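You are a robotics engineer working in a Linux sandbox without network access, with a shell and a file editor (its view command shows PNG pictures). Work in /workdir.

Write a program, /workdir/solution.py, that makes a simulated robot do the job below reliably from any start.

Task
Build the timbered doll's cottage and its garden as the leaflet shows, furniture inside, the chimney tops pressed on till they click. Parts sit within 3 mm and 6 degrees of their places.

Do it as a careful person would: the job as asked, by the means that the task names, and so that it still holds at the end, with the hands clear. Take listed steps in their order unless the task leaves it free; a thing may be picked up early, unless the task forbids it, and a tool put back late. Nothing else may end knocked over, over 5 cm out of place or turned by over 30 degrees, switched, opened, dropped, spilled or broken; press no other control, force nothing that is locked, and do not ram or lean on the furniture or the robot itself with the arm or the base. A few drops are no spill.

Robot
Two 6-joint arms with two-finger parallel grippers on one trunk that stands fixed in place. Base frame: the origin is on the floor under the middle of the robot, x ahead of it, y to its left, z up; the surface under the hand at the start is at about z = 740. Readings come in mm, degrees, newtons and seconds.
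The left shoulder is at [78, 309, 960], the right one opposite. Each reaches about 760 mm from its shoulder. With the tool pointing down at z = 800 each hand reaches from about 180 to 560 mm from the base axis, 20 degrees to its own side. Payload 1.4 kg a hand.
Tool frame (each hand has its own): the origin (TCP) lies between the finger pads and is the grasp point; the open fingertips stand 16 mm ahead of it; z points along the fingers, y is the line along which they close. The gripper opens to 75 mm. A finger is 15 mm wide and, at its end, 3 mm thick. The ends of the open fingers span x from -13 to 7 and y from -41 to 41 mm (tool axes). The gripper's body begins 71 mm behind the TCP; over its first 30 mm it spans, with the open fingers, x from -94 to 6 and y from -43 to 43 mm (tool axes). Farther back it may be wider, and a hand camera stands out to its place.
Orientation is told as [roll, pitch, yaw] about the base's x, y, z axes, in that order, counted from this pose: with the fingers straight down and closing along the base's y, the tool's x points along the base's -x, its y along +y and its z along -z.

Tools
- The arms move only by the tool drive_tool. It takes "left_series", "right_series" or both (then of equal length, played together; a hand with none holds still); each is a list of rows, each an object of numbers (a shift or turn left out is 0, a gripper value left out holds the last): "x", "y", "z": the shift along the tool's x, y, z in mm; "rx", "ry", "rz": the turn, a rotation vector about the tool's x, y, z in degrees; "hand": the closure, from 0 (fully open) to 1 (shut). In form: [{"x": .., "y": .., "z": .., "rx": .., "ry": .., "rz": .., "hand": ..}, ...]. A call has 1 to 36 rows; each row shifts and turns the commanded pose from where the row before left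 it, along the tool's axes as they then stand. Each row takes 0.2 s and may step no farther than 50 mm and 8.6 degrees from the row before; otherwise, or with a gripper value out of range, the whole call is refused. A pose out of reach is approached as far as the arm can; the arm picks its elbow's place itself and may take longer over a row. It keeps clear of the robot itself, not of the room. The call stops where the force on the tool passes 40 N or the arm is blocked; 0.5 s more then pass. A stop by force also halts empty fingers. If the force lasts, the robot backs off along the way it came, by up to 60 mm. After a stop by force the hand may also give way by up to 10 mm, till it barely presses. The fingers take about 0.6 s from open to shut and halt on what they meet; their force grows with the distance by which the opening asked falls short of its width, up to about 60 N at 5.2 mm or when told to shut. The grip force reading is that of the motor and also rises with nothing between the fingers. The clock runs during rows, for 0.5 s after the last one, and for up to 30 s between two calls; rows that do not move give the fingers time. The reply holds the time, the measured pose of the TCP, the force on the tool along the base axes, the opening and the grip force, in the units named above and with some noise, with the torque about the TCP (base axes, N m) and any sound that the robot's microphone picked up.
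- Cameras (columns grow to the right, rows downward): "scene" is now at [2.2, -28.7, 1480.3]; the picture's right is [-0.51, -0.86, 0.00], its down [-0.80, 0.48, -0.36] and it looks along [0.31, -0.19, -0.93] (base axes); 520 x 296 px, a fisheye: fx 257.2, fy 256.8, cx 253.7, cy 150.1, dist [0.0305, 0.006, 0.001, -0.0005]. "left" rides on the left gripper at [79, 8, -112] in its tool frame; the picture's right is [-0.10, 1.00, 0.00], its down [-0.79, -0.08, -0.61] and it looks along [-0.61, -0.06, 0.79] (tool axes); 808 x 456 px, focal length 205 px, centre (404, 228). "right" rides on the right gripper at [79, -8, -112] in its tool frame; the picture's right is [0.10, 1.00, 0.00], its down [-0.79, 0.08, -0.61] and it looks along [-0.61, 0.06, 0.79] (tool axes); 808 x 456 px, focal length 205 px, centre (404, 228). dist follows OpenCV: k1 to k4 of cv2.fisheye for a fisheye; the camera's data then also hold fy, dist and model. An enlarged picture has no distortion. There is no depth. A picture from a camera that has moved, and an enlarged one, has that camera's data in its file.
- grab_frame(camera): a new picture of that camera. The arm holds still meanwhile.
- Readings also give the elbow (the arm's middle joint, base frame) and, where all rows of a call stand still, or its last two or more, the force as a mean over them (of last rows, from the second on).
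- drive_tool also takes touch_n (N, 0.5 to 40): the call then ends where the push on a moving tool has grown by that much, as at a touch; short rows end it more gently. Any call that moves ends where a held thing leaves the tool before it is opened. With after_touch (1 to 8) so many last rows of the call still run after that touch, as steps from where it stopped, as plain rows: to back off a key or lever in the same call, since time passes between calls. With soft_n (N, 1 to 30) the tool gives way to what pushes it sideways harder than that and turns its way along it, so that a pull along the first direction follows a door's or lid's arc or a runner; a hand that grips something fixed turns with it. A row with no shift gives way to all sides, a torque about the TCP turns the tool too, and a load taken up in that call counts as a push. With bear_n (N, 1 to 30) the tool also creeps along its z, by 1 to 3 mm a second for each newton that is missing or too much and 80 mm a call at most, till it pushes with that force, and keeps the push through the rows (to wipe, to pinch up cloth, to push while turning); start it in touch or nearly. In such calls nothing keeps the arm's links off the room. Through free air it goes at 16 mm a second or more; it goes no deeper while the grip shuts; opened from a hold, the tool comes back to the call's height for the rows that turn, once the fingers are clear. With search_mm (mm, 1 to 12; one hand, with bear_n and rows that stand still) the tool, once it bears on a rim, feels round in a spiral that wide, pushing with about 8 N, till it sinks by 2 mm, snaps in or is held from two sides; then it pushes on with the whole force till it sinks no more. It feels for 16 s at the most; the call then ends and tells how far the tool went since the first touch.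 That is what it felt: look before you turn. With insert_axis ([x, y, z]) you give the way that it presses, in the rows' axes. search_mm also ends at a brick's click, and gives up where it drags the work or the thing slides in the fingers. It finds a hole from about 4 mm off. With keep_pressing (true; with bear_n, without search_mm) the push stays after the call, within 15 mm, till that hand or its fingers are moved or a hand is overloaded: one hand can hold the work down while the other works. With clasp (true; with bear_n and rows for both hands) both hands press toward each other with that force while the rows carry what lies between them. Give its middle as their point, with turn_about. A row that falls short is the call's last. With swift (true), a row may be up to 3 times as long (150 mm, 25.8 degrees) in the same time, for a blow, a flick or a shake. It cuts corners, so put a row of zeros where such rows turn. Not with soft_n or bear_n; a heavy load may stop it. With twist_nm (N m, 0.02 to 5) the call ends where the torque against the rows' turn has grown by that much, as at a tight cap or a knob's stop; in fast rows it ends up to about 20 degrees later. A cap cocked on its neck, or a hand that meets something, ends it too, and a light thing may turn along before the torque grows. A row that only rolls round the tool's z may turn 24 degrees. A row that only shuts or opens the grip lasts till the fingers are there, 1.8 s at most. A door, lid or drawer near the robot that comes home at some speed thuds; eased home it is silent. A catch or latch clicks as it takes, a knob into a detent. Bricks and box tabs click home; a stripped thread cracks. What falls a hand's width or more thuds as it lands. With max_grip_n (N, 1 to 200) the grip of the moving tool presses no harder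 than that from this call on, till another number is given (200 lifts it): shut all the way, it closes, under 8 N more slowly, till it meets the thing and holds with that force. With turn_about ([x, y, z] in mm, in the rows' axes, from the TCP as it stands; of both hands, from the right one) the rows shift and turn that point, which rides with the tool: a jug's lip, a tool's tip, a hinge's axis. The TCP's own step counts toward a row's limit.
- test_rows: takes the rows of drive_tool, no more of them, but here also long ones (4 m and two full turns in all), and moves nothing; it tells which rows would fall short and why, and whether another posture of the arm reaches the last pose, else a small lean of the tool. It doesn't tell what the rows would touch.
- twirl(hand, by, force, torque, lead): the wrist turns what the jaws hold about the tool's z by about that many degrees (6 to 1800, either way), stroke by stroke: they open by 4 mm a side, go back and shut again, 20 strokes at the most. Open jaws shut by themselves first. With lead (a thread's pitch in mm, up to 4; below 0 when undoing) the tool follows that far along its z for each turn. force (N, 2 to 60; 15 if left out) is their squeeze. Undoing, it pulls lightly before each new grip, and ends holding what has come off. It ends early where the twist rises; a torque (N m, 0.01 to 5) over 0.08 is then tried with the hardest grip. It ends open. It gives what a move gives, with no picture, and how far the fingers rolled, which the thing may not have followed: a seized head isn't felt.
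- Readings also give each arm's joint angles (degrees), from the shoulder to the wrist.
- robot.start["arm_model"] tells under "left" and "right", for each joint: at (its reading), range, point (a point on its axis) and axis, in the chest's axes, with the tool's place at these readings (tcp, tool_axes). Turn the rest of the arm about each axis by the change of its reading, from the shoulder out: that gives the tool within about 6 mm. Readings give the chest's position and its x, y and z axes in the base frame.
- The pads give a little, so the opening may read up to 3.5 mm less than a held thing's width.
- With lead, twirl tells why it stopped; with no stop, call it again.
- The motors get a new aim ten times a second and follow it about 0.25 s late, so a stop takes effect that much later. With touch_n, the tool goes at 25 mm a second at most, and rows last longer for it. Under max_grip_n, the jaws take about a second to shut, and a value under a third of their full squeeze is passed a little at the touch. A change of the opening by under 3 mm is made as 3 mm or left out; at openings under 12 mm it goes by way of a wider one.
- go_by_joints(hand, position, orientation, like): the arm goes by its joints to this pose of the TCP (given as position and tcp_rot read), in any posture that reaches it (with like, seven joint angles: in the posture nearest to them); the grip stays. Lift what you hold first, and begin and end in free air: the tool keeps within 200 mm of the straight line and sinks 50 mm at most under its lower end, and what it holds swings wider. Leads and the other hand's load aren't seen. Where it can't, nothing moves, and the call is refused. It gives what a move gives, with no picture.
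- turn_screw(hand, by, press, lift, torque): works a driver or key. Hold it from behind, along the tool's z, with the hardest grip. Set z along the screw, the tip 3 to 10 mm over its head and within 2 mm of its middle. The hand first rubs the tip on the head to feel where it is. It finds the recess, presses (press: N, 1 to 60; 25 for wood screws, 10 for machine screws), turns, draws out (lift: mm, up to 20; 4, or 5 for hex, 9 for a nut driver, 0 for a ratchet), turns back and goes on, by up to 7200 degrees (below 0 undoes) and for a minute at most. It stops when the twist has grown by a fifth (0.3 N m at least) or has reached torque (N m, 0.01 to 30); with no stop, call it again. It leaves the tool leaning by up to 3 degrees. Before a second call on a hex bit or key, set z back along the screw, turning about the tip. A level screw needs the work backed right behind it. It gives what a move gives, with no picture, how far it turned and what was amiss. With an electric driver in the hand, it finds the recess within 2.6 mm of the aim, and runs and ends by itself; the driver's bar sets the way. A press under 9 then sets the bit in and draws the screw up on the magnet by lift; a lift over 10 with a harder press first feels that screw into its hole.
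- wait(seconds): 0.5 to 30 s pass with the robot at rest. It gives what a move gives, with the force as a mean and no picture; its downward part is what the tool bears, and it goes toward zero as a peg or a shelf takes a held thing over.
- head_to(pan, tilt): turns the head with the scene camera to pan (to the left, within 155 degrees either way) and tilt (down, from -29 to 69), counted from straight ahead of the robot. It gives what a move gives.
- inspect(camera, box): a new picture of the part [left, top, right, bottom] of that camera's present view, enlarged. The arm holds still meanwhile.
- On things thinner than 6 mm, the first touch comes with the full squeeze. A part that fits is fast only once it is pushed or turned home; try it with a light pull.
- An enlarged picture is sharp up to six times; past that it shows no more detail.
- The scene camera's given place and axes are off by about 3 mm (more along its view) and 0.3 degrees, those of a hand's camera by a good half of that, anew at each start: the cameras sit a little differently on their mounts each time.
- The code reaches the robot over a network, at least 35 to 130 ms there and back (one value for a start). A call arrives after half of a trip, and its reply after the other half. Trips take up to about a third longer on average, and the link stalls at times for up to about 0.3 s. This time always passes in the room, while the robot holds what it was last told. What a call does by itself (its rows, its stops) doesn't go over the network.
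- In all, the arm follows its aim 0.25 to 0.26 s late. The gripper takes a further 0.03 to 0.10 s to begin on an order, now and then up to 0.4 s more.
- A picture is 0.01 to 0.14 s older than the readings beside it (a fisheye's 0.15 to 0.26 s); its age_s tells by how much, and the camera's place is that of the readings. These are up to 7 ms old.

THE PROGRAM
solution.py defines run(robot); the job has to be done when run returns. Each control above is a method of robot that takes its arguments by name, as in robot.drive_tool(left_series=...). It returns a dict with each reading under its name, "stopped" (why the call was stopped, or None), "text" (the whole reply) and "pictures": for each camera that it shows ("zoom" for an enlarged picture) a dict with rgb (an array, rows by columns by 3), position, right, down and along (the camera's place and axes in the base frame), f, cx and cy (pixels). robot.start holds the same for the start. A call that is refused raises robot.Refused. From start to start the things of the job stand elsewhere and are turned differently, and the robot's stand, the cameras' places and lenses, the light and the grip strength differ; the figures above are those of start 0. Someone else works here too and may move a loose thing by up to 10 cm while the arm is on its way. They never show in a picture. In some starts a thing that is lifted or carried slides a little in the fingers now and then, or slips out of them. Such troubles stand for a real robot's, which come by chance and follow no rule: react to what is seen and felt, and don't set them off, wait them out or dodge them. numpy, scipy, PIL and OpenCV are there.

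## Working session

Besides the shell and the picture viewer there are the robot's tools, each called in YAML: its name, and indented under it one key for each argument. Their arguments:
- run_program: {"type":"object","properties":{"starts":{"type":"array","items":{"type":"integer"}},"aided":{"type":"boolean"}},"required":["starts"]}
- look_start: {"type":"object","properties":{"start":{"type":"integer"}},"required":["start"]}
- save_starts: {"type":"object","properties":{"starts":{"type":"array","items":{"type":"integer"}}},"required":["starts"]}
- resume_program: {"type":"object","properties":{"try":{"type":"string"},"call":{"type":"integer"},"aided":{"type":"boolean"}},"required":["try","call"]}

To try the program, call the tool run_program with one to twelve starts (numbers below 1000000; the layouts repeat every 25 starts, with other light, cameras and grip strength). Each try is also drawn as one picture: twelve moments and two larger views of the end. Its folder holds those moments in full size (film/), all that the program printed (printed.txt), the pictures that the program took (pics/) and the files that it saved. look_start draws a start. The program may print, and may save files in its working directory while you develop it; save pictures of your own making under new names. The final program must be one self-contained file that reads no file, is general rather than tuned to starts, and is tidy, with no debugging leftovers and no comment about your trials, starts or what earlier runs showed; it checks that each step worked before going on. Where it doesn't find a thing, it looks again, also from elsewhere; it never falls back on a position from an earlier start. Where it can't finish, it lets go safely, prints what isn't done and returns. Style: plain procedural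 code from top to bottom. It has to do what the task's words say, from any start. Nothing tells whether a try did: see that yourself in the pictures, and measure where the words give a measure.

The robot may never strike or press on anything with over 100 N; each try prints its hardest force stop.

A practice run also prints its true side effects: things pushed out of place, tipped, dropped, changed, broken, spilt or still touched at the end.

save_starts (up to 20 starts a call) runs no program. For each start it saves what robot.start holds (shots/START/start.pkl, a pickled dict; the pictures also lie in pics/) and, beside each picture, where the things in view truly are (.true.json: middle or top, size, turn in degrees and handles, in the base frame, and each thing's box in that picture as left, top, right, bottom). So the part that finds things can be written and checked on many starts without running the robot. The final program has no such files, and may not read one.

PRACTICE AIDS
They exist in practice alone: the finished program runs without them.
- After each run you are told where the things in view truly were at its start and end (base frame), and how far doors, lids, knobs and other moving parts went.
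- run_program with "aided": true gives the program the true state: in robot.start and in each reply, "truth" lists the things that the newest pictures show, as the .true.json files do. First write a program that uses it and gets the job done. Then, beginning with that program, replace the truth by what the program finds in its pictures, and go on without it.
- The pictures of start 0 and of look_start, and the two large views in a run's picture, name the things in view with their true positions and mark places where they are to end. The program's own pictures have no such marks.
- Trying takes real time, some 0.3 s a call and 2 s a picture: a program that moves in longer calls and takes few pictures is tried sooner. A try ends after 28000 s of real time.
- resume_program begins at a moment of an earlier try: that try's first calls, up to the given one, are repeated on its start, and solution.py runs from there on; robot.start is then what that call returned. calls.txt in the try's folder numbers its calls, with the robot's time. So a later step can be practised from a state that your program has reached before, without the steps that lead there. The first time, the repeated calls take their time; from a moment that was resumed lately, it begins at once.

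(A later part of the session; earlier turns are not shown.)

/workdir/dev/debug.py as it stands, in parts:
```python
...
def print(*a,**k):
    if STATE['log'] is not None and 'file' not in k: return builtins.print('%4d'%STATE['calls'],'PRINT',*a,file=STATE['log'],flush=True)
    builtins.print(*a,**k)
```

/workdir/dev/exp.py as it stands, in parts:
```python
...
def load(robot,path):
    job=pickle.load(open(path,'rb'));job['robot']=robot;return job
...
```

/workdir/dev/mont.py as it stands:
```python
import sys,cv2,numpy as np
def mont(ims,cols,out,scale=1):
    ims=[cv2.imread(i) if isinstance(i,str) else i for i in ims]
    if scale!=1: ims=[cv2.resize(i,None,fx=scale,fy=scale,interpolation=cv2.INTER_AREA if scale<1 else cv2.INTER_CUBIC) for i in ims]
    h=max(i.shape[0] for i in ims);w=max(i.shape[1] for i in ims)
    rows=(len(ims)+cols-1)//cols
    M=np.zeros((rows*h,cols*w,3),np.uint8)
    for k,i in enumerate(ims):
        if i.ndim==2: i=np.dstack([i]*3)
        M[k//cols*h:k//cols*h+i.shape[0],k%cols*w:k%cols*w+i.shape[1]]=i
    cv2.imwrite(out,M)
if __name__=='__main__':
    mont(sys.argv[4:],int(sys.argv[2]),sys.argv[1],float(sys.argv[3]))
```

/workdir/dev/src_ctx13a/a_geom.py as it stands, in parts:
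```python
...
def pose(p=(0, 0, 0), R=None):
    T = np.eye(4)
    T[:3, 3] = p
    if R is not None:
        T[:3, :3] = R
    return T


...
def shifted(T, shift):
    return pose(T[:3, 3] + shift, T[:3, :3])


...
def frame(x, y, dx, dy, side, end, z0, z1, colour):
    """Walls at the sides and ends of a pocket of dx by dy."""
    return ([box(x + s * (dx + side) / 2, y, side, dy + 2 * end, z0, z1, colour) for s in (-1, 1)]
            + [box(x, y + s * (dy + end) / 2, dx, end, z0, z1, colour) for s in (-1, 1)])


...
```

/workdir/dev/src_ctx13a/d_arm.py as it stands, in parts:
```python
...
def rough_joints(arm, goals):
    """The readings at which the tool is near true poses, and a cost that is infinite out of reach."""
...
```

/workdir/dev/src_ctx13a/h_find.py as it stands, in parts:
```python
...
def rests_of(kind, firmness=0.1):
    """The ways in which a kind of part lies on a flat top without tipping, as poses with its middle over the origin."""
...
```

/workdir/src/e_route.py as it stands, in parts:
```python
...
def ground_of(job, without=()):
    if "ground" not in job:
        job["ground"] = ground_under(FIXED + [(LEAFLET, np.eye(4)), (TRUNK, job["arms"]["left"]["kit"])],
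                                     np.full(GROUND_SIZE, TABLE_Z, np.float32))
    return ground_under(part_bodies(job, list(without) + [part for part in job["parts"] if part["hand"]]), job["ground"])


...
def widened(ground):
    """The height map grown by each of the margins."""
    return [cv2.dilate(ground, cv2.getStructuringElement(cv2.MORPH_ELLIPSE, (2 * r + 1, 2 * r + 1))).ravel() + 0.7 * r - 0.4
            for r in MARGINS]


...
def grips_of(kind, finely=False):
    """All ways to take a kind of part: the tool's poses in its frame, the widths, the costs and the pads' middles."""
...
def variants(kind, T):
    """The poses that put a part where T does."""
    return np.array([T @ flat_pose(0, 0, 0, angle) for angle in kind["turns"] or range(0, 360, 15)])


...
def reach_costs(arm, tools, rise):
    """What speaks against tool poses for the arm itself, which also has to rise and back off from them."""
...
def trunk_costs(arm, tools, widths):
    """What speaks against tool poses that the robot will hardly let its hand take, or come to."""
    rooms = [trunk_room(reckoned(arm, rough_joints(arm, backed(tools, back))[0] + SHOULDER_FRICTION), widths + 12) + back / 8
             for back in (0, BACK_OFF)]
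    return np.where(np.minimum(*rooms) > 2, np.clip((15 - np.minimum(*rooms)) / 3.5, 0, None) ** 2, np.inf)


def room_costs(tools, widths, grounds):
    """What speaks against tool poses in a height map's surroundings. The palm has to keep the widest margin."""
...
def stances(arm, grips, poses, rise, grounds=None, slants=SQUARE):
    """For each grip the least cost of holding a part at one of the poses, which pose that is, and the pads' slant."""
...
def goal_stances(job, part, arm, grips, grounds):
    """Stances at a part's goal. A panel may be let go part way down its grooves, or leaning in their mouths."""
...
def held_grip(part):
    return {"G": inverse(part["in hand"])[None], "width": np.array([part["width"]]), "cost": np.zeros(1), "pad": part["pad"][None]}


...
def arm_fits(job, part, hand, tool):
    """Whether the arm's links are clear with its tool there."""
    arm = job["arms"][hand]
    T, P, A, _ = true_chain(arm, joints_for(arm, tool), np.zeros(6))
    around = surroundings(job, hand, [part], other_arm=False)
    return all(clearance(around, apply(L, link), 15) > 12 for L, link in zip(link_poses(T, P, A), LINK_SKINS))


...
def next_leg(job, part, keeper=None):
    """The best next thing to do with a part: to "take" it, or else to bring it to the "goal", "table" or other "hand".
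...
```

```bash
cd /workdir && sed -n 316,345p runs/057_start52/log.txt | cut -c1-220; cat > dev/t.py <<'E'
from lib import *
job=pickle.load(open('runs/057_start52/job509.pkl','rb'))
part=job['parts'][7];kind=KINDS['window'];print(part['hand'],part['expected'],part['in hand'])
grounds=widened(ground_of(job,[part]))
arm=job['arms'][part['hand']]
held=held_grip(part)
for sunk,sl in ((58,SQUARE),(25,SQUARE),(8,SQUARE),(8,PUTTING_SLANTS)):
    P=variants(kind,shifted(part['goal'],(58-sunk)*Z))
    print(sunk,stances(arm,held,P,sunk+16,None,sl)['cost'],stances(arm,held,P,sunk+16,grounds,sl)['cost'])
    tools=P@held['G'][0]
    print('  reach',reach_costs(arm,tools,sunk+16),'room',room_costs(tools,np.full(2,4.),grounds),'trunk',trunk_costs(arm,tools,np.full(2,4.)),[arm_fits(job,part,part['hand'],t) if np.isfinite(c) else None for t,c in zip(tools,reach_costs(arm,tools,sunk+16))])
    print(tools[:,:3,3],tools[:,:3,2])
    for t in tools: print('   ',[ (rough_joints(arm,(pose(b*Z)@t@pose(a*Z))[None])) for b,a in ((0,0),(sunk+16,0),(0,-35))])
E
python3 dev/t.py
```

```text
 495    placed 0.97 off 0.28 angle 0.49 [-0.24 -0.    0.15]
 496 SAVED window clock 978 real 1138 cpu 166
 496 window take right w4.0 tilt 50 lean 0 skew 0 total 4.8 at [-122.  182.    0.] then goal tilt 50 lean 0 cost 2.9 sunk 58
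 502    last look 0.72 [ 0.1  -0.78  0.  ] [-0.26  0.08 -0.18]
 504    close_on [ 3.98 -0.46  0.96] [-0.05 -0.4  -0.49]
 505    close_on [ 1.35 -2.16 -0.62] [-0.23 -0.38 -0.09]
 506    close_on [ 1.24 -0.59  1.79] [ 0.07 -0.09  0.14]
 507    close_on [ 0.66 -0.7  -0.28] [ 0.14  0.11 -0.08]
 508    grip 3.1 4.0 51.0
 509 window NO LEG
 509 SAVED held clock 1009 real 1169 cpu 171
 509 window table (put away)
 523        -1692 q -0.68 shown 1.89 found 0.10 [-223.64  -88.41   18.37] [-0.01  0.77  0.63] 169
 523    examined window 2 lost
 524    patch 277 [-202.71  -33.64   -0.  ]
 525        4 q 0.03 shown 0.36 found 0.12 [-200.33  -27.07    4.28] [-0.11  0.21  0.97] 130
 525        -40 q -0.23 shown 0.23 found 0.12 [-213.78  -34.46   12.93] [0.03 0.63 0.78] 124
 525    patch 98 [-180.83  -20.97   -0.  ]
 526    patch 73 [-176.76   -0.7    -0.  ]
 527        -107 q -0.43 shown 0.22 found 0.24 [-234.24  -81.96   -0.09] [-0.01 -0.01  1.  ] -17
 530    patch 372 [-229.74  -54.88    0.  ]
 531        155 q 0.52 shown 0.58 found 0.39 [-225.    -54.89    3.87] [0.2  0.14 0.97] 169
 531    patch 97 [-202.94   98.55    0.  ]
 535    patch 915 [ -3.05 -76.37  13.5 ]
 536        -40 q -0.72 shown 0.03 found 0.05 [ 18.26 -74.97  71.25] [0.34 0.09 0.94] -129
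 540 window take right w4.0 tilt 50 lean 0 skew 0 total 5.7 at [-122.  182.    0.] then goal tilt 50 lean 0 cost 4.0 sunk 25
 546    last look 0.14 [ 0.41  0.01 -0.  ] [-0.01  0.09  0.28]
 554        -2449 q -1.37 shown 1.83 found 0.27 [-123.31  181.99   -0.16] [-0.04  0.    1.  ] 0
 554    examined window 2 lost
 558    patch 208 [ 39.06 267.15  13.  ]
right 2.947158691412281 [[ 0.    0.64 -0.76 42.55]
 [ 1.    0.    0.    0.  ]
 [ 0.   -0.76 -0.64 35.68]
 [ 0.    0.    0.    1.  ]]
58 [inf] [inf]
  reach [inf inf] room [1.2 1.2] trunk [0. 0.] [None, None]
[[-40.    44.89  69.13]
 [-40.    45.11  69.13]] [[ 0.   -0.76 -0.64]
 [ 0.    0.76 -0.64]]
    [(array([[ 37.05,  85.31,  13.33, 117.55, 129.71, 137.2 ]]), array([inf])), (array([[ 37.  ,  78.84,  13.33, 123.99, 129.74, 137.15]]), array([inf])), (array([[ 38.98,  83.57,  13.33, 120.46, 128.57, 139.15]]), array([inf]))]
    [(array([[ 19.45,  62.15,  55.27,  42.43,  45.6 , -63.34]]), array([0.09])), (array([[ 19.42,  59.19,  43.97,  56.71,  45.59, -63.38]]), array([inf])), (array([[ 16.63,  59.08,  55.68,  47.94,  44.67, -67.24]]), array([0.07]))]
25 [inf] [inf]
  reach [inf inf] room [0. 0.] trunk [0. 0.] [None, None]
[[-40.    44.89 102.13]
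 [-40.    45.11 102.13]] [[ 0.   -0.76 -0.64]
 [ 0.    0.76 -0.64]]
    [(array([[ 37.03,  82.4 ,  13.33, 120.45, 129.72, 137.18]]), array([inf])), (array([[ 37.  ,  78.84,  13.33, 123.99, 129.74, 137.15]]), array([inf])), (array([[ 38.96,  80.76,  13.33, 123.26, 128.58, 139.13]]), array([inf]))]
    [(array([[ 19.44,  60.12,  51.55,  48.19,  45.6 , -63.36]]), array([0.28])), (array([[ 19.42,  59.19,  43.97,  56.71,  45.59, -63.38]]), array([inf])), (array([[ 16.62,  57.6 ,  50.9 ,  54.21,  44.66, -67.26]]), array([0.32]))]
8 [inf] [inf]
  reach [inf inf] room [0. 0.] trunk [0. 0.] [None, None]
[[-40.    44.89 119.13]
 [-40.    45.11 119.13]] [[ 0.   -0.76 -0.64]
 [ 0.    0.76 -0.64]]
    [(array([[ 37.02,  80.91,  13.33, 121.92, 129.73, 137.17]]), array([inf])), (array([[ 37.  ,  78.84,  13.33, 123.99, 129.74, 137.15]]), array([inf])), (array([[ 38.95,  79.33,  13.33, 124.68, 128.59, 139.12]]), array([inf]))]
    [(array([[ 19.43,  59.48,  48.89,  51.5 ,  45.59, -63.37]]), array([0.48])), (array([[ 19.42,  59.19,  43.97,  56.71,  45.59, -63.38]]), array([inf])), (array([[ 16.61,  57.31,  47.58,  57.83,  44.66, -67.27]]), array([0.6]))]
8 [3.23] [3.23]
  reach [inf inf] room [0. 0.] trunk [0. 0.] [None, None]
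[[-40.    44.89 119.13]
 [-40.    45.11 119.13]] [[ 0.   -0.76 -0.64]
 [ 0.    0.76 -0.64]]
    [(array([[ 37.02,  80.91,  13.33, 121.92, 129.73, 137.17]]), array([inf])), (array([[ 37.  ,  78.84,  13.33, 123.99, 129.74, 137.15]]), array([inf])), (array([[ 38.95,  79.33,  13.33, 124.68, 128.59, 139.12]]), array([inf]))]
    [(array([[ 19.43,  59.48,  48.89,  51.5 ,  45.59, -63.37]]), array([0.48])), (array([[ 19.42,  59.19,  43.97,  56.71,  45.59, -63.38]]), array([inf])), (array([[ 16.61,  57.31,  47.58,  57.83,  44.66, -67.27]]), array([0.6]))]
```

```bash
cd /workdir && cat src/d_arm.py src/f_move.py
```

```text
# ---------------------------------------------------------------------------
# Arms: kinematics, and learning how the true hand differs from its readings
# ---------------------------------------------------------------------------

HANDS = ("left", "right")
JOINTS = [0, 1, 3, 4, 5, 6]
STRAIGHT_ELBOW = 38.0  # nearer to straight, the arm no longer follows its commands well
# Unknowns of an arm: shift and tilt of its foot, and per joint its offset, sag and backlash,
# and the shift and turn of its camera on the mount.
FOOT, OFFSET, SAG, BACKLASH, MOUNT = (slice(k, k + 6) for k in range(0, 30, 6))
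ARM_GUESS = np.r_[[0] * 12, 0, 0.04, 0.03, 0.35, 0.7, 0, 0.15, 0.04, 0.02, 0, 0.05, 0.04, [0] * 6]
ARM_DOUBT = np.r_[[12.0] * 3, [0.012] * 3, [2.0] * 6, 0.01, 0.03, 0.04, 0.15, 0.25, 0.01,
                  0.06, 0.03, 0.03, 0.03, 0.05, 0.05, [1.7] * 3, [0.003] * 3]
MODEL_NOISE = spread(0.3, 0.07)


def read_pose(reply, hand):
    R = Rotation.from_euler("xyz", reply[hand + "_tcp_rot"], degrees=True).as_matrix()
    return pose(reply[hand + "_position"], R @ DOWN)


def make_arm(start, hand):
    model = start["arm_model"][hand]
    chest = np.array([0.0, 0.0, np.round(start["chest position"][2])])
    u, _, vt = np.linalg.svd(np.array(model["tool_axes"]).T)
    arm = {"hand": hand, "at": np.array(model["at"])[JOINTS], "range": np.array(model["range"])[JOINTS],
           "points": np.array(model["point"])[JOINTS] + chest, "axes": unit(np.array(model["axis"])[JOINTS]),
           "tool": pose(model["tcp"] + chest, u @ vt)}
    arm.update(q=arm["at"].copy(), aim=arm["tool"], lean=np.zeros(6), kit=np.eye(4), held=None,
               width=start[hand + "_gripper_width"], errors=ARM_GUESS.copy(), doubt=np.diag(ARM_DOUBT ** 2),
               mount=inverse(arm["tool"]) @ camera_pose(start["pictures"][hand]), bias=np.zeros(6), looked=np.zeros(6),
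               lens=dict(make_view(start["pictures"][hand], None, []), image=None))
    square = np.array([0, 0, 90, 90, 90, 0.0])
    arm["tool"], arm["points"], arm["axes"] = chain(arm, square)
    arm["at"] = square
    return arm


def chain(arm, q):
    """The tool's pose and the joints' points and axes at the angles q, as the robot reckons them."""
    R, t = np.eye(3), np.zeros(3)
    points, axes = np.zeros((6, 3)), np.zeros((6, 3))
    for i, angle in enumerate(np.radians(q - arm["at"])):
        points[i], axes[i] = R @ arm["points"][i] + t, R @ arm["axes"][i]
        R = R @ rodrigues(arm["axes"][i] * angle)
        t = points[i] - R @ arm["points"][i]
    return pose(t, R) @ arm["tool"], points, axes


def reckoned(arm, q):
    """The tool's poses at many sets of angles, as the robot reckons them."""
    T = np.eye(4)
    for point, axis, angles in zip(arm["points"], arm["axes"], np.radians(q - arm["at"]).T):
        joint = np.tile(np.eye(4), (len(q), 1, 1))
        joint[:, :3, :3] = Rotation.from_rotvec(np.outer(angles, axis)).as_matrix()
        T = T @ pose(point) @ joint @ pose(-point)
    return T @ arm["tool"]


def jacobian(point, points, axes):
    """The twist at a point per degree of each joint."""
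    return np.radians(np.vstack([np.cross(axes, point - points).T, axes.T]))


def solve_joints(arm, T):
    """Joint angles for reckoned tool poses, elbow up, and how far the poses lie out of reach."""
    P, A = arm["points"], arm["axes"]
    whole = T @ inverse(arm["tool"])
    R = whole[..., :3, :3]
    wrist = R @ [P[5, 0], P[5, 1], P[4, 2]] + whole[..., :3, 3] - P[0]
    azimuth = np.arctan2(wrist[..., 1], wrist[..., 0])
    c, s = np.cos(azimuth)[..., None], np.sin(azimuth)[..., None]
    radial, across = c * R[..., 0, :] + s * R[..., 1, :], c * R[..., 1, :] - s * R[..., 0, :]
    pitch, swing = np.arctan2(radial[..., 2], R[..., 2, 2]), -np.arcsin(np.clip(across[..., 2], -1, 1))
    roll = np.arctan2(across[..., 0], across[..., 1])
    drop = P[3, 2] - P[4, 2]
    out = np.hypot(wrist[..., 0], wrist[..., 1]) + P[0, 0] + drop * np.sin(pitch) - P[1, 0]
    up = wrist[..., 2] + P[0, 2] + drop * np.cos(pitch) - P[1, 2]
    upper, fore = np.linalg.norm(P[2] - P[1]), np.linalg.norm(P[3] - P[2])
    span = np.hypot(out, up)
    bend = np.arccos(np.clip((span ** 2 - upper ** 2 - fore ** 2) / (2 * upper * fore), -1, 1))
    shoulder = np.arctan2(out, up) - np.arctan2(fore * np.sin(bend), upper + fore * np.cos(bend))
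    elbow = bend - np.arctan2(P[3, 0] - P[2, 0], P[3, 2] - P[2, 2])
    change = [azimuth * A[0, 2], shoulder, elbow, pitch - shoulder - elbow, swing * A[4, 0], roll * A[5, 2]]
    return arm["at"] + np.degrees(np.stack(change, -1)), span - upper - fore


def foot_of(arm, errors):
    return arm["kit"] @ turned(pose(errors[FOOT][:3]), rodrigues(errors[FOOT][3:]), arm["points"][0])


def true_chain(arm, q, lean, errors=None):
    """The tool's true pose in the kit's frame, with the joints' points, axes and loads."""
    errors = arm["errors"] if errors is None else errors
    T, P, A = chain(arm, q)
    weights = ((1, 12, P[1:3].mean(0)), (2, 10, P[2:4].mean(0)), (3, 6, P[4]), (5, 8, P[5] + 40 * T[:3, 2]))
    load = sum(newtons / 1000 * (np.cross(centre - P, -Z) * A).sum(1) * (np.arange(6) <= link)
               for link, newtons, centre in weights)
    T, P, A = chain(arm, q + errors[OFFSET] + errors[SAG] * load - errors[BACKLASH] * lean)
    foot = foot_of(arm, errors)
    return foot @ T, apply(foot, P), A @ foot[:3, :3].T, load


def mount_of(arm, errors=None):
    return nudged(arm["mount"], (arm["errors"] if errors is None else errors)[MOUNT])


def camera_model(arm, q, errors):
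    """The hand camera's true pose, and its derivative by the arm's unknowns."""
    T, P, A, load = true_chain(arm, q, arm["lean"], errors)
    camera = T @ mount_of(arm, errors)
    J = jacobian(camera[:3, 3], P, A)
    K, R, O = arm["kit"][:3, :3], T[:3, :3], np.zeros((3, 3))
    foot = np.block([[K, np.cross(K.T, camera[:3, 3] - P[0]).T], [O, K]])
    return camera, np.hstack([foot, J, J * load, -J * arm["lean"], np.block([[R, O], [O, R]])])


def learn_arm(arm, camera, cov, trusted):
    """A Kalman step: the camera was seen to be there. A surprise from a trusted view shakes the belief in the foot."""
    q, errors = arm["q"], arm["errors"]
    expected, H = camera_model(arm, q, errors)
    miss = twist_between(expected, camera)
    if trusted and miss @ np.linalg.solve(H @ arm["doubt"] @ H.T + cov, miss) > 25:
        arm["doubt"][:3, :3] += np.outer(miss[:3], miss[:3])
    for _ in range(3):
        expected, H = camera_model(arm, q, errors)
        gain = arm["doubt"] @ H.T @ np.linalg.inv(H @ arm["doubt"] @ H.T + cov)
        errors = arm["errors"] + gain @ (twist_between(expected, camera) + H @ (errors - arm["errors"]))
    arm["errors"], arm["doubt"] = errors, arm["doubt"] - gain @ H @ arm["doubt"]


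def rough_joints(arm, goals):
    """The readings at which the tool is near true poses, and a cost that is infinite out of reach."""
    q, beyond = solve_joints(arm, inverse(foot_of(arm, arm["errors"])) @ goals)
    q = q - arm["errors"][OFFSET]
    room = np.minimum(q - arm["range"][:, 0], arm["range"][:, 1] - q)
    room[..., 2] = np.minimum(room[..., 2], q[..., 2] - STRAIGHT_ELBOW)
    room[..., 4] -= 4
    cost = (np.clip(1 - (room - 6) / 16, 0, None) ** 2).sum(-1)
    return q, np.where((room.min(-1) > 6) & (beyond < 0), cost, np.inf)


def joints_for(arm, goal):
    """The readings at which the tool truly is at goal."""
    q = rough_joints(arm, goal)[0]
    return q - arm["errors"][SAG] * true_chain(arm, q, np.zeros(6))[3]


def torques(arm, q, force):
    T, P, A = chain(arm, q)
    return np.cross(A, T[:3, 3] - P) @ force / 1000


def tool_of(arm, force=None):
    """The tool's true pose. If it pushes with a force, the joints give behind their motors."""
    give = 0 if force is None else arm["errors"][SAG] * torques(arm, arm["q"], force)
    return true_chain(arm, arm["q"] - give, arm["lean"])[0]


def note_joints(arm, q):
    arm["lean"] = np.clip(arm["lean"] + np.where(np.abs(q - arm["q"]) > 0.04, q - arm["q"], 0) / 0.15, -1, 1)
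    arm["q"] = q


def read_joints(arm, reply):
    """The joint angles that best agree with all readings of a reply."""
    q = np.array(reply[arm["hand"] + "_joint angles"])[JOINTS]
    T, P, A = chain(arm, q)
    weight = np.r_[[1 / 0.12] * 3, [1 / 0.0012] * 3]
    J = np.vstack([jacobian(T[:3, 3], P, A) * weight[:, None], np.eye(6) / 0.05])
    miss = np.r_[twist_between(T, read_pose(reply, arm["hand"])) * weight, np.zeros(6)]
    return q + np.linalg.lstsq(J, miss, rcond=None)[0]


def rows_through(start, poses):
    """Rows of drive_tool that take the commanded pose from start through the poses."""
    rows = []
    for goal in poses:
        distance, angle = gap(start, goal)
        count = int(max(distance / 48, angle / 8.4)) + 1
        twist = twist_between(start, goal) / count
        for _ in range(count):
            local = np.r_[twist[:3] @ start[:3, :3], np.degrees(twist[3:] @ start[:3, :3])]
            rows.append(dict(zip(("x", "y", "z", "rx", "ry", "rz"), local.tolist())))
            start = nudged(start, twist)
    return rows


# ---------------------------------------------------------------------------
# Moving
# ---------------------------------------------------------------------------

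STIFFNESS = np.array([80, 80, 80, 20, 10, 10.0])  # of the joints, in newton metres per radian
SHOULDER_FRICTION = np.array([0, 0.7, 0, 0, 0, 0])  # degrees by which that joint trails its command
FULL_OPENING = 75.0
RUN_UP = 18.0  # the way that the joints need to settle into a steady descent


class Mishap(Exception):
    """A step did not go as planned and has to be thought over."""


def note_reply(job, reply):
    for hand, arm in job["arms"].items():
        note_joints(arm, read_joints(arm, reply))
        arm["width"], arm["force"] = reply[hand + "_gripper_width"], np.array(reply[hand + "_force"])
    job["reply"] = reply
    job["clicks"] += any(sound in reply["text"].lower() for sound in ("click", "snap"))


def is_astray(arm, mm, degrees):
    distance, angle = gap(arm["aim"], chain(arm, arm["q"])[0])
    return distance > mm or angle > degrees


def off_trunk(aim, width):
    """An aim, moved as little as need be to where the robot will let its hand go."""
    if trunk_room(aim[None], np.array([width]))[0] >= 3:
        return aim
    moved = np.array([shifted(aim, distance * way) for distance in range(1, 26) for way in (X, Z)])
    return next(iter(moved[trunk_room(moved, np.full(len(moved), width)) >= 3]), aim)


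def drive(job, hand, aims, still=1, opening=None, **options):
    """Takes the commanded pose through the aims, which are poses as the robot reckons them."""
    arm = job["arms"][hand]
    aims = [off_trunk(aim, arm["width"]) for aim in aims]
    rows = rows_through(arm["aim"], aims) + [{"x": 0.0} for _ in range(still)]
    if opening is not None:
        rows[0]["hand"] = float(np.clip(1 - opening / FULL_OPENING, 0, 1))
    arm["aim"] = aims[-1] if aims else arm["aim"]
    for first in range(0, len(rows), 36):
        note_reply(job, job["robot"].drive_tool(**{hand + "_series": rows[first:first + 36]}, **options))
        DEBUG_call(job, hand, len(rows))
        if job["reply"]["stopped"]:
            arm["aim"], arm["bias"] = chain(arm, arm["q"])[0], np.zeros(6)
            raise Mishap(f"the {hand} arm was stopped: {job['reply']['stopped']}")
        if "out of reach" in job["reply"]["text"] and (first + 36 < len(rows) or is_astray(arm, 9, 3)):
            arm["aim"], arm["bias"] = chain(arm, arm["q"])[0], np.zeros(6)
            raise Mishap(f"the {hand} arm fell short of its aim")


def set_opening(job, hand, opening, **options):
    drive(job, hand, [], opening=opening, **options)


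def eased(arm, a, b, pace):
    """Aims from the angles a to b that start and end gently, at most pace millimetres apart."""
    count = int(1.5 * max(np.linalg.norm((b - a) * LEVERS) / pace, np.abs(b - a).max() / 8)) + 1
    return [chain(arm, a + (b - a) * (3 - 2 * s) * s * s)[0] for s in np.arange(1, count + 1) / count]


def room_around(job, hand):
    arm = job["arms"][hand]
    return arm_clearance(arm, surroundings(job, hand), arm["q"], arm["width"], TRAVEL_ROOM, load_of(arm))


def get_clear(job, hand):
    """Draws a hand that is close among things back or up, whichever way gives it the most room."""
    arm, around, tool = job["arms"][hand], surroundings(job, hand), tool_of(job["arms"][hand])
    ways = [Z, -tool[:3, 2], unit(1.01 * Z - tool[:3, 2]), *unit(job["dice"].normal(0, 1, (12, 3)) + Z - tool[:3, 2])]
    steps = [joints_for(arm, shifted(tool, 35 * way)) - joints_for(arm, tool) for way in ways]
    steps += [np.array([0, -4.0, 0, 0, 0, 0]), 45 * unit((arm["park"] - arm["q"]) * LEVERS) / LEVERS]

    def room_along(step):
        rooms = np.array([arm_clearance(arm, around, arm["q"] + share * step, arm["width"], 20, load_of(arm))
                          for share in (0.1, 0.25, 0.5, 0.75, 1)])
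        beyond = np.maximum(arm["range"][:, 0] + 2 - arm["q"] - step, arm["q"] + step + 2 - arm["range"][:, 1]).max() > 0
        return rooms.sum() + 8 * np.minimum(rooms - 1, 0).sum() - 1000 * beyond

    drive(job, hand, eased(arm, arm["q"], arm["q"] + max(steps, key=room_along) - SHOULDER_FRICTION, 14))


def travel(job, hand, goal, opening=None):
    """Takes the arm to the angles goal through free air."""
    arm = job["arms"][hand]
    if np.abs(goal - arm["q"]).max() < 2 and opening is None:
        return
    path = plan_path(job, hand, goal)
    if path is None and room_around(job, hand) < TRAVEL_ROOM:
        get_clear(job, hand)
        path = plan_path(job, hand, goal)
    if path is None:
        raise Mishap(f"no clear way for the {hand} arm")
    path = [solve_joints(arm, arm["aim"])[0]] + path
    drive(job, hand, [T for a, b in zip(path, path[1:]) for T in eased(arm, a, b, 45 if arm["held"] else 70)], opening=opening)
    # The commanded pose is never told, and drifts from what the rows add up to: the readings draw it back.
    arm["aim"] = nudged(arm["aim"], 0.25 * twist_between(arm["aim"], chain(arm, arm["q"])[0]))
    arm["bias"] = np.zeros(6)


def park(job, hand):
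    travel(job, hand, job["arms"][hand]["park"])


def make_room(job, hand, tool):
    """Parks the other arm, unless it is well out of the way of a hand that goes to tool."""
    arm, around = job["arms"][hand], obstacles(arm_bodies(job["arms"][other_hand(hand)]))
    goal = joints_for(arm, tool)
    passed = [goal - [0, 12, 0, 0, 0, 0]] + [goal + share * (arm["q"] - goal) for share in (0, 0.2, 0.4, 0.6)]
    if any(arm_clearance(arm, around, q, FULL_OPENING, 50, load_of(arm)) < 40 for q in passed):
        park(job, other_hand(hand))


def aim_for(arm, tool, force=(0, 0, 0), heading=1):
    """The aim that holds the tool at a true pose and pushes with force, given how the arm has lately trailed.

    The heading is 1 if the shoulder sinks on the way there and -1 if it rises.
    """
    aim = nudged(chain(arm, joints_for(arm, tool) + heading * SHOULDER_FRICTION)[0], arm["bias"])
    if not np.any(force):
        return aim
    q = solve_joints(arm, aim)[0]
    return chain(arm, q + torques(arm, q, force) * (np.degrees(1 / STIFFNESS) + arm["errors"][SAG]))[0]


def aims_through(arm, tools):
    shoulder = np.r_[arm["q"][1], [joints_for(arm, T)[1] for T in tools]]
    headings = np.clip(np.diff(shoulder) / 0.15, -1, 1)
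    return [aim_for(arm, T, heading=heading) for T, heading in zip(tools, headings)]


def glide(job, hand, tools, **options):
    """Moves the tool through true poses."""
    drive(job, hand, aims_through(job["arms"][hand], tools), **options)


def line(a, b, step):
    """Poses from a to b, about step millimetres apart."""
    twist = twist_between(a, b)
    count = int(np.linalg.norm(twist[:3]) / step + np.degrees(np.linalg.norm(twist[3:])) / 6) + 1
    return [nudged(a, twist * (k + 1) / count) for k in range(count)]


def approach(job, hand, start, tool, gain=0.6):
    """Goes to start and on to tool at an even pace; learns from how far it ends from there, and returns that twist."""
    arm = job["arms"][hand]
    glide(job, hand, line(tool_of(arm), start, 10) + line(start, tool, 4.6))
    error = twist_between(tool_of(arm), tool)
    arm["bias"] = np.clip(arm["bias"] + gain * np.clip(error, -6, 6), *np.outer((-1, 1), [20] * 3 + [0.1] * 3))
    return error


def arrive(job, hand, tool, opening=None):
    """Takes the hand through free air to a true pose, coming down on it from above."""
    make_room(job, hand, tool)
    travel(job, hand, joints_for(job["arms"][hand], tool) - [0, 3, 0, 0, 0, 0], opening)
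    approach(job, hand, shifted(tool, RUN_UP * Z), tool, 0.9)


def relax(job, hand):
    """Takes the strain off an arm by commanding the pose that it is in."""
    arm = job["arms"][hand]
    drive(job, hand, [chain(arm, arm["q"])[0]], still=0)
```

```bash
cd /workdir && cat > dev/t.py <<'E'
from lib import *
job=pickle.load(open('runs/057_start52/job509.pkl','rb'))
part=job['parts'][7];kind=KINDS['window']
grounds=widened(ground_of(job,[part]))
arm=job['arms'][part['hand']]
held=held_grip(part)
e=goal_stances(job,part,arm,held,grounds);print(e['cost'],e['lean'],e['sunk'],arm_fits(job,part,'right',e['tool'][0]))
for h,a in job['arms'].items():
    g=grips_of(kind);d=goal_stances(job,part,a,g,grounds);k=np.flatnonzero(np.isfinite(d['cost']))
    print(h,len(k),sum(arm_fits(job,part,h,d['tool'][i]) for i in k),a['held'] is not None, a['held'] is part)
t=time.time();print(next_leg(job,part),time.time()-t)
print([ (p['kind'],p['done'],p['hand']) for p in job['parts']])
E
python3 dev/t.py
```

```text
[5.94] [-3.] [8] True
left 626 626 False False
right 183 183 True True
None 2.0559818744659424
[('stair', np.True_, None), ('fireplace', np.True_, None), ('long wall', np.True_, None), ('side wall', np.True_, None), ('side wall', np.True_, None), ('door', np.True_, None), ('window', np.True_, None), ('window', False, 'right'), ('loft', False, None), ('cot', False, None), ('gable', False, None), ('gable', False, None), ('roof', False, None), ('chimney', False, None), ('pot', False, None), ('pot', False, None), ('barrel', False, None), ('tree', False, None), ('fence', False, None), ('fence', False, None)]
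```

```bash
cd /workdir && cat > dev/t.py <<'E'
from lib import *
import lib
job=pickle.load(open('runs/057_start52/job509.pkl','rb'))
part=job['parts'][7];kind=KINDS['window']
def tr(frame,event,arg):
    if frame.f_code.co_name!='plan_route': return None
    def loc(frame,event,arg):
        if event=='return':
            L=frame.f_locals; print('return at',frame.f_lineno,L.get('_'),L['end'][:,0],L['start'][:,0],L.get('h'),L.get('g'), L['ends'][1]['cost'][:1])
        return loc
    return loc
sys.settrace(tr)
print(next_leg(job,part))
E
python3 dev/t.py
```

```text
return at 390 1 [6.45  inf] [inf  0.] 0 0 [inf]
return at 390 1 [6.45  inf] [inf  0.] 0 0 [inf]
return at 390 1 [6.45  inf] [inf  0.] 0 0 [inf]
return at 390 1 [6.45  inf] [inf  0.] 0 0 [inf]
None
```

```bash
cd /workdir && cp -r src dev/src_ctx14a && cat > dev/t.py <<'E'
from lib import *
for n,k in KINDS.items():
    print(n,[len(rests_of(k,f)) for f in (0.25,0.1,0.07,0.05,0.025)],[tuple(np.round(r[2,:3],1)) for r in rests_of(k,0.05)] if k['size']>40 else '')
E
python3 dev/t.py | sed 's/np.float64//g'; cat src/g_look.py
```

```text
stair [5, 5, 5, 5, 5] [((1.0), (0.0), (0.0)), ((-1.0), (0.0), (0.0)), ((0.0), (0.8), (-0.7)), ((0.0), (-1.0), (0.0)), ((0.0), (0.0), (1.0))]
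fireplace [4, 4, 4, 4, 4] [((0.0), (1.0), (0.0)), ((1.0), (0.0), (0.0)), ((0.0), (0.0), (1.0)), ((0.0), (0.0), (-1.0))]
side wall [1, 1, 1, 3, 4] [((1.0), (0.0), (0.0)), ((0.0), (0.0), (-1.0)), ((0.0), (1.0), (0.0))]
long wall [1, 1, 1, 2, 4] [((1.0), (0.0), (0.0)), ((0.0), (0.0), (-1.0))]
door [1, 2, 3, 4, 4] [((1.0), (0.0), (0.0)), ((0.0), (1.0), (0.0)), ((0.0), (0.0), (1.0)), ((0.0), (0.0), (-1.0))]
window [1, 1, 3, 3, 4] [((1.0), (0.0), (0.0)), ((0.0), (1.0), (0.0)), ((0.0), (0.0), (-1.0))]
loft [1, 2, 4, 4, 4] [((0.0), (0.0), (1.0)), ((-0.0), (-0.2), (-1.0)), ((0.0), (0.0), (-1.0)), ((0.0), (0.2), (-1.0))]
cot [5, 6, 6, 6, 6] 
gable [1, 1, 3, 3, 3] [((1.0), (0.0), (0.0)), ((0.0), (0.0), (1.0)), ((0.0), (0.7), (-0.7))]
roof [1, 4, 4, 4, 6] [((0.0), (0.0), (1.0)), ((-0.0), (-0.1), (-1.0)), ((0.0), (1.0), (0.0)), ((0.0), (-1.0), (0.0))]
chimney [3, 5, 6, 6, 6] 
pot [3, 3, 3, 3, 3] 
barrel [3, 3, 3, 3, 3] 
tree [2, 3, 4, 4, 5] [((-1.0), (0.2), (0.2)), ((0.9), (-0.4), (-0.2)), ((0.5), (0.3), (-0.8)), ((0.0), (0.0), (-1.0))]
fence [1, 3, 3, 4, 4] [((-1.0), (0.0), (0.0)), ((0.0), (0.0), (1.0)), ((0.0), (0.0), (-1.0)), ((0.0), (1.0), (-0.1))]


# ---------------------------------------------------------------------------
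# Looking
# ---------------------------------------------------------------------------

UNSEEN = [(shape([block(TABLE_FRONT, 135, -500, 500, 0, 85, MASK)], 999), np.eye(4))]  # where parts not yet found may be


def scenery(job, without=()):
    """The kit as far as it is known; the fixed bodies come first."""
    return FIXED + part_bodies(job, without)


def robot_masks(job, hands=HANDS):
    return [body for hand in hands for body in arm_bodies(job["arms"][hand])] + [(TRUNK_MASK, inverse(job["kit"]))]


def set_gain(view, bodies):
    """Estimates the picture's brightness and colour cast from the known bodies in it."""
    pixels = np.mgrid[5:view["size"][0]:18, 5:view["size"][1]:18].reshape(2, -1).T.astype(float)
    depth, colour, normal = cast(bodies + view["masks"], view["T"][:3, 3], rays(view, pixels))
    known = np.isfinite(depth) & (colour[:, 0] > 0)
    if known.sum() > 20:
        view["gain"] = np.median(sample(view, pixels[known]) / lit(colour, normal[:, 2:])[known], axis=0).clip(0.15, 4)


def zoom_box(pixels, size, least):
    """A box of the picture around pixels, shaped like least and no smaller."""
    pixels = np.clip(pixels, 0, size)
    half = np.minimum(np.array(least) / 2 * max(1.0, (np.ptp(pixels, axis=0) / least).max()), size / 2)
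    middle = np.clip((pixels.min(0) + pixels.max(0)) / 2, half, size - half)
    return [int(v) for v in np.r_[middle - half, middle + half]]


def hand_picture(job, hand, points=None):
    """A view from a hand's camera, enlarged around points if there are any, as the arm's model places it."""
    arm = job["arms"][hand]
    T = camera_model(arm, arm["q"], arm["errors"])[0]
    if points is None:
        return make_view(job["robot"].grab_frame(camera=hand)["pictures"][hand], T, robot_masks(job))
    wide = dict(arm["lens"], T=T)
    box = zoom_box(project(wide, points)[0], wide["size"], wide["size"] / 6)
    return make_view(job["robot"].inspect(camera=hand, box=box)["pictures"]["zoom"], T, robot_masks(job))


def look(job, hand, points=None):
    """Takes a view with a hand's camera and places it by the fixed or built-in things in it, which teaches the arm's model.

    From a new place, a whole view goes before an enlarged one.
    """
    arm, whole = job["arms"][hand], points is None
    if whole:
        arm["looked"] = arm["q"]
    elif np.linalg.norm((arm["q"] - arm["looked"]) * LEVERS) > 70:
        look(job, hand)
    view, bodies = hand_picture(job, hand, points), scenery(job)
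    H = camera_model(arm, arm["q"], arm["errors"])[1]
    cov = H @ arm["doubt"] @ H.T + MODEL_NOISE
    set_gain(view, bodies)
    blur = view["f"] * (np.sqrt(np.trace(cov[:3, :3])) / 250 + np.sqrt(np.trace(cov[3:, 3:])))
    fits = []
    for search in (int(min(40, 2 * blur)) if blur > 5 else 0, 30)[:1 + whole]:
        if not fits or fits[0][2] < 0.7:
            fits.append(fit([view], bodies, range(len(FIXED)), view["T"], cov + spread(3, 1), True, (8, 5, 3, 2)[not search:], search))
    T, sure, view["found"] = max(fits, key=lambda result: result[2])
    trusted, built = whole, sum(part["done"] for part in job["parts"])
    if view["found"] <= 0.6 and built:
        fits += [fit([view], bodies, range(len(FIXED) + built), view["T"], cov + spread(2, 0.2), True, (8, 5, 3, 2), search)
                 for search in (0, 30)]
        trusted, (T, sure, view["found"]) = True, max(fits, key=lambda result: result[2])
    DEBUG_look(hand, view, T, sure)
    if view["found"] > 0.55:
        learn_arm(arm, T, sure + MODEL_NOISE, trusted and view["found"] > 0.7)
        expected = camera_model(arm, arm["q"], arm["errors"])[0]
        view["T"] = nudged(T, sure @ np.linalg.solve(sure + H @ arm["doubt"] @ H.T + MODEL_NOISE, twist_between(T, expected)))
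        set_gain(view, bodies)
    return view


def fisheye_pixels(picture, points):
    local = apply(inverse(camera_pose(picture)), points)
    radius = np.hypot(local[..., 0], local[..., 1]) + 1e-9
    angle = np.arctan2(radius, local[..., 2])
    bent = angle * (1 + sum(k * angle ** (2 * n + 2) for n, k in enumerate(picture["dist"])))
    return [picture["cx"], picture["cy"]] + local[..., :2] * (bent / radius)[..., None] * [picture["f"], picture["fy"]]


def scene_picture(job, points):
    """An enlarged view of points from the head's camera."""
    wide = job["overview"]
    pixels = fisheye_pixels(wide, apply(job["kit"] @ inverse(job["eye"]), points))
    box = zoom_box(pixels, np.array(np.shape(wide["rgb"])[1::-1]), (86, 86))
    picture = job["robot"].inspect(camera="scene", box=box)["pictures"]["zoom"]
    view = make_view(picture, job["eye"] @ inverse(job["kit"]) @ camera_pose(picture), [])
    set_gain(view, scenery(job))
    return view


def box_corners(low, high):
    return np.array([(x, y, z) for x in (low[0], high[0]) for y in (low[1], high[1]) for z in (low[2], high[2])], float)


def find_kit(job, pan):
    """Finds the lawn, and by it the kit's frame; tells whether that is sure."""
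    robot = job["robot"]
    note_reply(job, robot.head_to(pan=pan, tilt=60))
    job["overview"] = wide = robot.grab_frame(camera="scene")["pictures"]["scene"]
    grid = np.stack(np.meshgrid(np.arange(150, 900, 3.0), np.arange(-500, 500, 3.0), [762.0], indexing="ij"), -1)[:, :, 0]
    plan = cv2.remap(np.asarray(wide["rgb"], np.float32), fisheye_pixels(wide, grid).astype(np.float32), None, cv2.INTER_LINEAR)
    green = np.log(plan[..., 1] + 10) - np.log(plan[..., [0, 2]] + 10).mean(-1)
    lawn = (green > np.median(green) + 0.2).astype(np.float32)
    score = 2 * cv2.boxFilter(lawn, -1, (83, 57), normalize=False) - cv2.boxFilter(lawn, -1, (95, 69), normalize=False)
    job["kit"] = pose(grid[np.unravel_index(score.argmax(), score.shape)] + [28, 0, -LAWN_Z])
    view = scene_picture(job, box_corners((-200, -180, 0), (70, 180, 70)))
    T, _, found = fit([view], FIXED, range(len(FIXED)), view["T"], spread(15, 1.5), True, (8, 5, 3, 2), 20)
    job["kit"] = job["kit"] @ view["T"] @ inverse(T)
    for arm in job["arms"].values():
        arm["kit"] = inverse(job["kit"])
    DEBUG("kit %.2f" % found, job["kit"][:3, 3])
    return found > 0.4


def view_candidates(arm, target):
    """Tool poses from which the hand's camera sees target above its fingers, and the camera's places."""
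    azimuth, elevation, distance, roll = (a.ravel() for a in np.meshgrid(
        np.arange(0, 360, 15), (25, 40, 55, 70, 85), (170, 230, 300, 380), np.arange(0, 360, 30)))
    frames = Rotation.from_euler("ZYZ", np.c_[azimuth, 90 + elevation, roll], degrees=True).as_matrix()
    places = target - frames[:, :, 2] * distance[:, None]
    tools = []
    for raised in (-14, -30):
        cameras = np.tile(np.eye(4), (len(frames), 1, 1))
        cameras[:, :3, :3], cameras[:, :3, 3] = frames @ turn(X, raised), places
        tools.append(cameras @ inverse(mount_of(arm)))
    return np.concatenate(tools), np.tile(places, (2, 1))


def go_to_view(job, hand, points, dislike, keep_off=(), subject=None):
    """Takes a hand to where its camera sees points; dislike rates directions from them. Tells whether it could."""
    arm, target = job["arms"][hand], points.mean(0)
    tools, places = view_candidates(arm, target)
    q, cost = rough_joints(arm, tools)
    away = np.linalg.norm(places - target, axis=1)
    cost = cost + dislike(unit(places - target)) + (away / 300) ** 2 + np.linalg.norm((q - arm["q"]) * LEVERS, axis=1) / 900
    cost[(tools[:, 2, 3] < 40) | (away < 1.3 * np.ptp(points, axis=0).max())] = np.inf
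    around = tuple(np.concatenate(pair) for pair in zip(surroundings(job, hand), obstacles([(AROUND_LEAFLET, np.eye(4)), *keep_off])))
    others = scenery(job, [subject]) + robot_masks(job, [other_hand(hand)])
    options = []
    for k in np.argsort(cost)[:400]:
        if cost[k] == np.inf or options and cost[k] > min(options)[0] or len(options) > 40:
            break
        if arm_clearance(arm, around, q[k], arm["width"], 30, load_of(arm)) >= 25:
            hidden = (1 - cast(others, places[k], points - places[k])[0]) * away[k] > 3
            options.append((cost[k] + 5 * hidden.mean(), k))
    for _, k in sorted(options)[:3]:
        if plan_path(job, hand, q[k]) is not None:
            travel(job, hand, q[k])
            return True
    return False


def from_direction(direction):
    return lambda directions: 8 * (1 - directions @ unit(direction))


def calibrate_mount(job, hand):
    """Finds how the camera sits on the hand, from the open fingers in its picture."""
    arm = job["arms"][hand]
    fingers = list(zip(FINGER_SHAPES, finger_poses(np.eye(4), arm["width"])))
    view = hand_picture(job, hand, apply(tool_of(arm), box_corners((-10, -50, -25), (10, 50, 22))))
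    view.update({"T": arm["mount"], "masks": [(PALM_MASK, np.eye(4))]})
    T, _, found = fit([view], fingers, (0, 1), arm["mount"], spread(2, 0.02), True, (12, 8, 5, 3), 20)
    if found > 0.4:
        arm["mount"] = T
        arm["doubt"][MOUNT, MOUNT] = spread(0.3, 0.17)


def calibrate_arm(job, hand):
    """Looks at the cottage's base from several sides, till the arm's model foretells what is seen."""
    side = 1 if hand == "left" else -1
    base = box_corners((-110, -125, LAWN_Z), (55, 125, LAWN_Z + 5))
    for direction in ((-0.5, 0.3, 1), (-1, 0.2, 0.8), (-0.3, 1, 0.8), (-0.7, -0.3, 1), (-0.7, 0.7, 0.6), (0, 0.3, 1)):
        if go_to_view(job, hand, base, from_direction(np.multiply(direction, (1, side, 1))), UNSEEN):
            look(job, hand, base)
```

```bash
cd /workdir && grep -E "(wall|door|window|gable|fence|loft) take (left|right) w(57|60|49|62|28|40)" runs/05*/log.txt runs/04*/log.txt | cut -c1-170 | head -20; echo; grep -E "slipped|put away|making way" runs/05*/log.txt | cut -c1-150 | head -40; python3 dev/sum.py 057 | cut -c1-260
```

```text
runs/050_start0/log.txt: 311 long wall take left w57.6 tilt 15 lean -15 total 39.4 at [ 57. 238.  15.] then hand 
runs/050_start0/log.txt: 329 long wall take left w57.6 tilt 15 lean -15 total 39.0 at [ 56. 238.  15.] then hand 
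runs/050_start0/log.txt: 346 long wall take left w57.6 tilt 15 lean -15 total 42.1 at [ 55. 238.  15.] then hand 
runs/050_start0/log.txt: 364 long wall take left w57.6 tilt 15 lean -15 total 43.5 at [ 55. 238.  15.] then hand 
runs/050_start0/log.txt: 383 long wall take left w57.6 tilt 21 lean -18 total 44.4 at [ 55. 238.  15.] then hand 
runs/050_start0/log.txt: 402 long wall take left w57.6 tilt 15 lean -15 total 45.8 at [ 55. 238.  15.] then hand 
runs/050_start0/log.txt: 413 long wall take left w57.6 tilt 21 lean -18 total 46.6 at [ 55. 238.  15.] then hand 
runs/050_start0/log.txt: 432 long wall take left w57.6 tilt 15 lean -15 total 48.1 at [ 55. 239.  15.] then hand 
runs/050_start0/log.txt: 450 long wall take left w57.6 tilt 21 lean -18 total 49.0 at [ 55. 238.  15.] then hand 
runs/050_start0/log.txt: 469 long wall take left w57.6 tilt 15 lean -15 total 48.4 at [ 56. 238.  15.] then hand 
runs/050_start0/log.txt: 488 long wall take left w57.6 tilt 15 lean -15 total 50.0 at [ 56. 238.  15.] then hand 
runs/050_start0/log.txt: 507 long wall take left w57.6 tilt 15 lean -15 total 51.4 at [ 56. 238.  15.] then hand 
runs/050_start0/log.txt: 524 long wall take left w57.6 tilt 21 lean -18 total 52.5 at [ 56. 238.  15.] then hand 
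runs/050_start0/log.txt: 543 long wall take left w57.6 tilt 15 lean -15 total 53.5 at [ 56. 238.  15.] then hand 
runs/050_start0/log.txt: 562 long wall take left w57.6 tilt 21 lean -18 total 54.8 at [ 56. 238.  15.] then hand 
runs/050_start0/log.txt: 580 long wall take left w57.6 tilt 15 lean -15 total 54.9 at [ 57. 238.  15.] then hand 
runs/050_start0/log.txt: 599 long wall take left w57.6 tilt 15 lean -15 total 56.4 at [ 57. 238.  15.] then hand 
runs/050_start17/log.txt: 490 loft take right w40.0 tilt 40 lean 0 total 2.4 at [-198.  311.   -0.] then goal tilt 40 lean 0 cost 1.1 sunk 4
runs/050_start3/log.txt: 412 loft take left w40.0 tilt 20 lean 0 total 1.0 at [-202.  235.    0.] then goal tilt 20 lean 0 cost 0.2 sunk 4
runs/050_start8/log.txt: 516 loft take right w40.0 tilt 10 lean 0 total 0.8 at [-202.  235.    0.] then goal tilt 10 lean 0 cost 0.0 sunk 4

runs/050_start7/log.txt: 369 side wall table (put away)
runs/050_start9/log.txt:1166 pot table (put away)
runs/052_start25/log.txt: 302 long wall table (put away)
runs/052_start27/log.txt: 310 long wall table (put away)
runs/052_start38/log.txt: 870 pot table (put away)
runs/054_start27/log.txt: 292 long wall table (put away)
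runs/057_start47/log.txt: 797 pot table (put away)
runs/057_start49/log.txt:1238 fence table (put away)
runs/057_start49/log.txt:1261 fence table (put away)
runs/057_start52/log.txt: 509 window table (put away)
runs/057_start60/log.txt: 294 side wall table (put away)
S28 cali:46 surv:119 stair firep long  side  side  door windo windo loft cot gable gable roof:668[tTtttG 69 p0.76 !no clear way for the right arm] chimn pot pot:926[tTtGP 108 p2.35] barre tree:1064[ttTtG 98 p0.26] fence fence  clock 2162 real 2745 cpu 422
S45 cali:46 surv:96 stair:157[tHG 61 p0.71] firep long  side  side  door windo windo loft cot:563[tTtG 77 p1.21] gable gable roof chimn pot:846[tTtGP 103 p1.15] pot barre tree fence fence  clock 2119 real 2694 cpu 409
S46 cali:46 surv:80 stair firep long :267[tHG 73 p0.61] side  side  door windo windo loft:539[tGG 55 p0.60] cot:617[tTtG 78 p1.30] gable gable roof chimn pot pot barre tree:1145[tGtG 105 p0.24] fence fence  clock 2219 real 2717 cpu 394
S47 cali:46 surv:78 stair firep long  side  side  door windo windo loft cot:509[ttTtG 95 p0.78] gable:590[tG 81 p0.61] gable roof chimn pot:778[tttGP 75 p1.70 !no clear way for the right arm] pot:941[tNTtTtGP 163 p1.41] barre tree fence fence  clock 2069 real 
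S48 cali:46 surv:85 stair firep long :244[ttG 62 p0.28] side  side  door windo windo loft cot gable:565[tGG 35 p0.58] gable roof:709[tTtGtG 109 p0.89] chimn pot pot barre tree fence fence  clock 1976 real 2551 cpu 376
S49 cali:46 surv:127 stair:201[tGtG 74 p0.46] firep long  side  side  door windo:465[ttG 56 p0.47] windo loft cot:699[tTtTtGtG 149 p0.67] gable gable roof chimn pot pot:1080[tttTtGP 132 p2.73 !right arm fell short of its aim] barre tree:1226[tG 105 p1.32] fenc
S50 cali:46 surv:77 stair:162[tTtG 85 p1.06] firep:247[tTtG 85 p0.96] long :328[tHGG 81 p0.33] side :399[ttG 71 p0.40] side  door:592[tttttG 147 p0.55] windo:805[tGG 213 p0.65 !window does not go in] windo loft cot:1029[tTtTtG 128 p1.15] gable gable roof chimn
S52 cali:46 surv:98 stair firep:217[tTtG 66 p0.80] long :304[ttHG 87 p0.37 !left arm was stopped: stopped in r] side  side  door windo windo:1023[tNTtttttt 527] windo:1498[tttttt 475] windo:1977[ttttttt 479]  clock 4099 real 4294 cpu 1119
S57 cali:46 surv:87 stair:199[tTtG 112 p0.44] firep long :314[tHG 69 p0.46] side  side  door windo windo loft cot gable gable roof chimn pot:870[tTtGP 94 p1.40] pot barre tree fence fence  clock 2128 real 2645 cpu 394
S59 cali:46 surv:135 stair firep:565[t 393] firep:949[ 384] firep:1317[ 368]  clock 2425 real 3450 cpu 830
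S60 cali:46 surv:91 stair firep long  side  side :356[tNTtHG 74 p0.26] door windo windo loft cot gable gable roof:729[tGtG 89 p0.91] chimn pot pot barre tree fence fence  clock 2102 real 2862 cpu 465
S65 cali:46 surv:72 stair:152[tTtG 80 p0.45] firep:241[tG 89 p0.83] long :294[tGG 53 p0.41] side  side  door windo windo loft cot:624[tTtG 80 p1.70] gable gable roof:836[tTtTtTtG 133 p0.56] chimn pot pot:1110[tTtTtGP 155 p1.74] barre:1224[tGtG 114 p1.10] tree 
```

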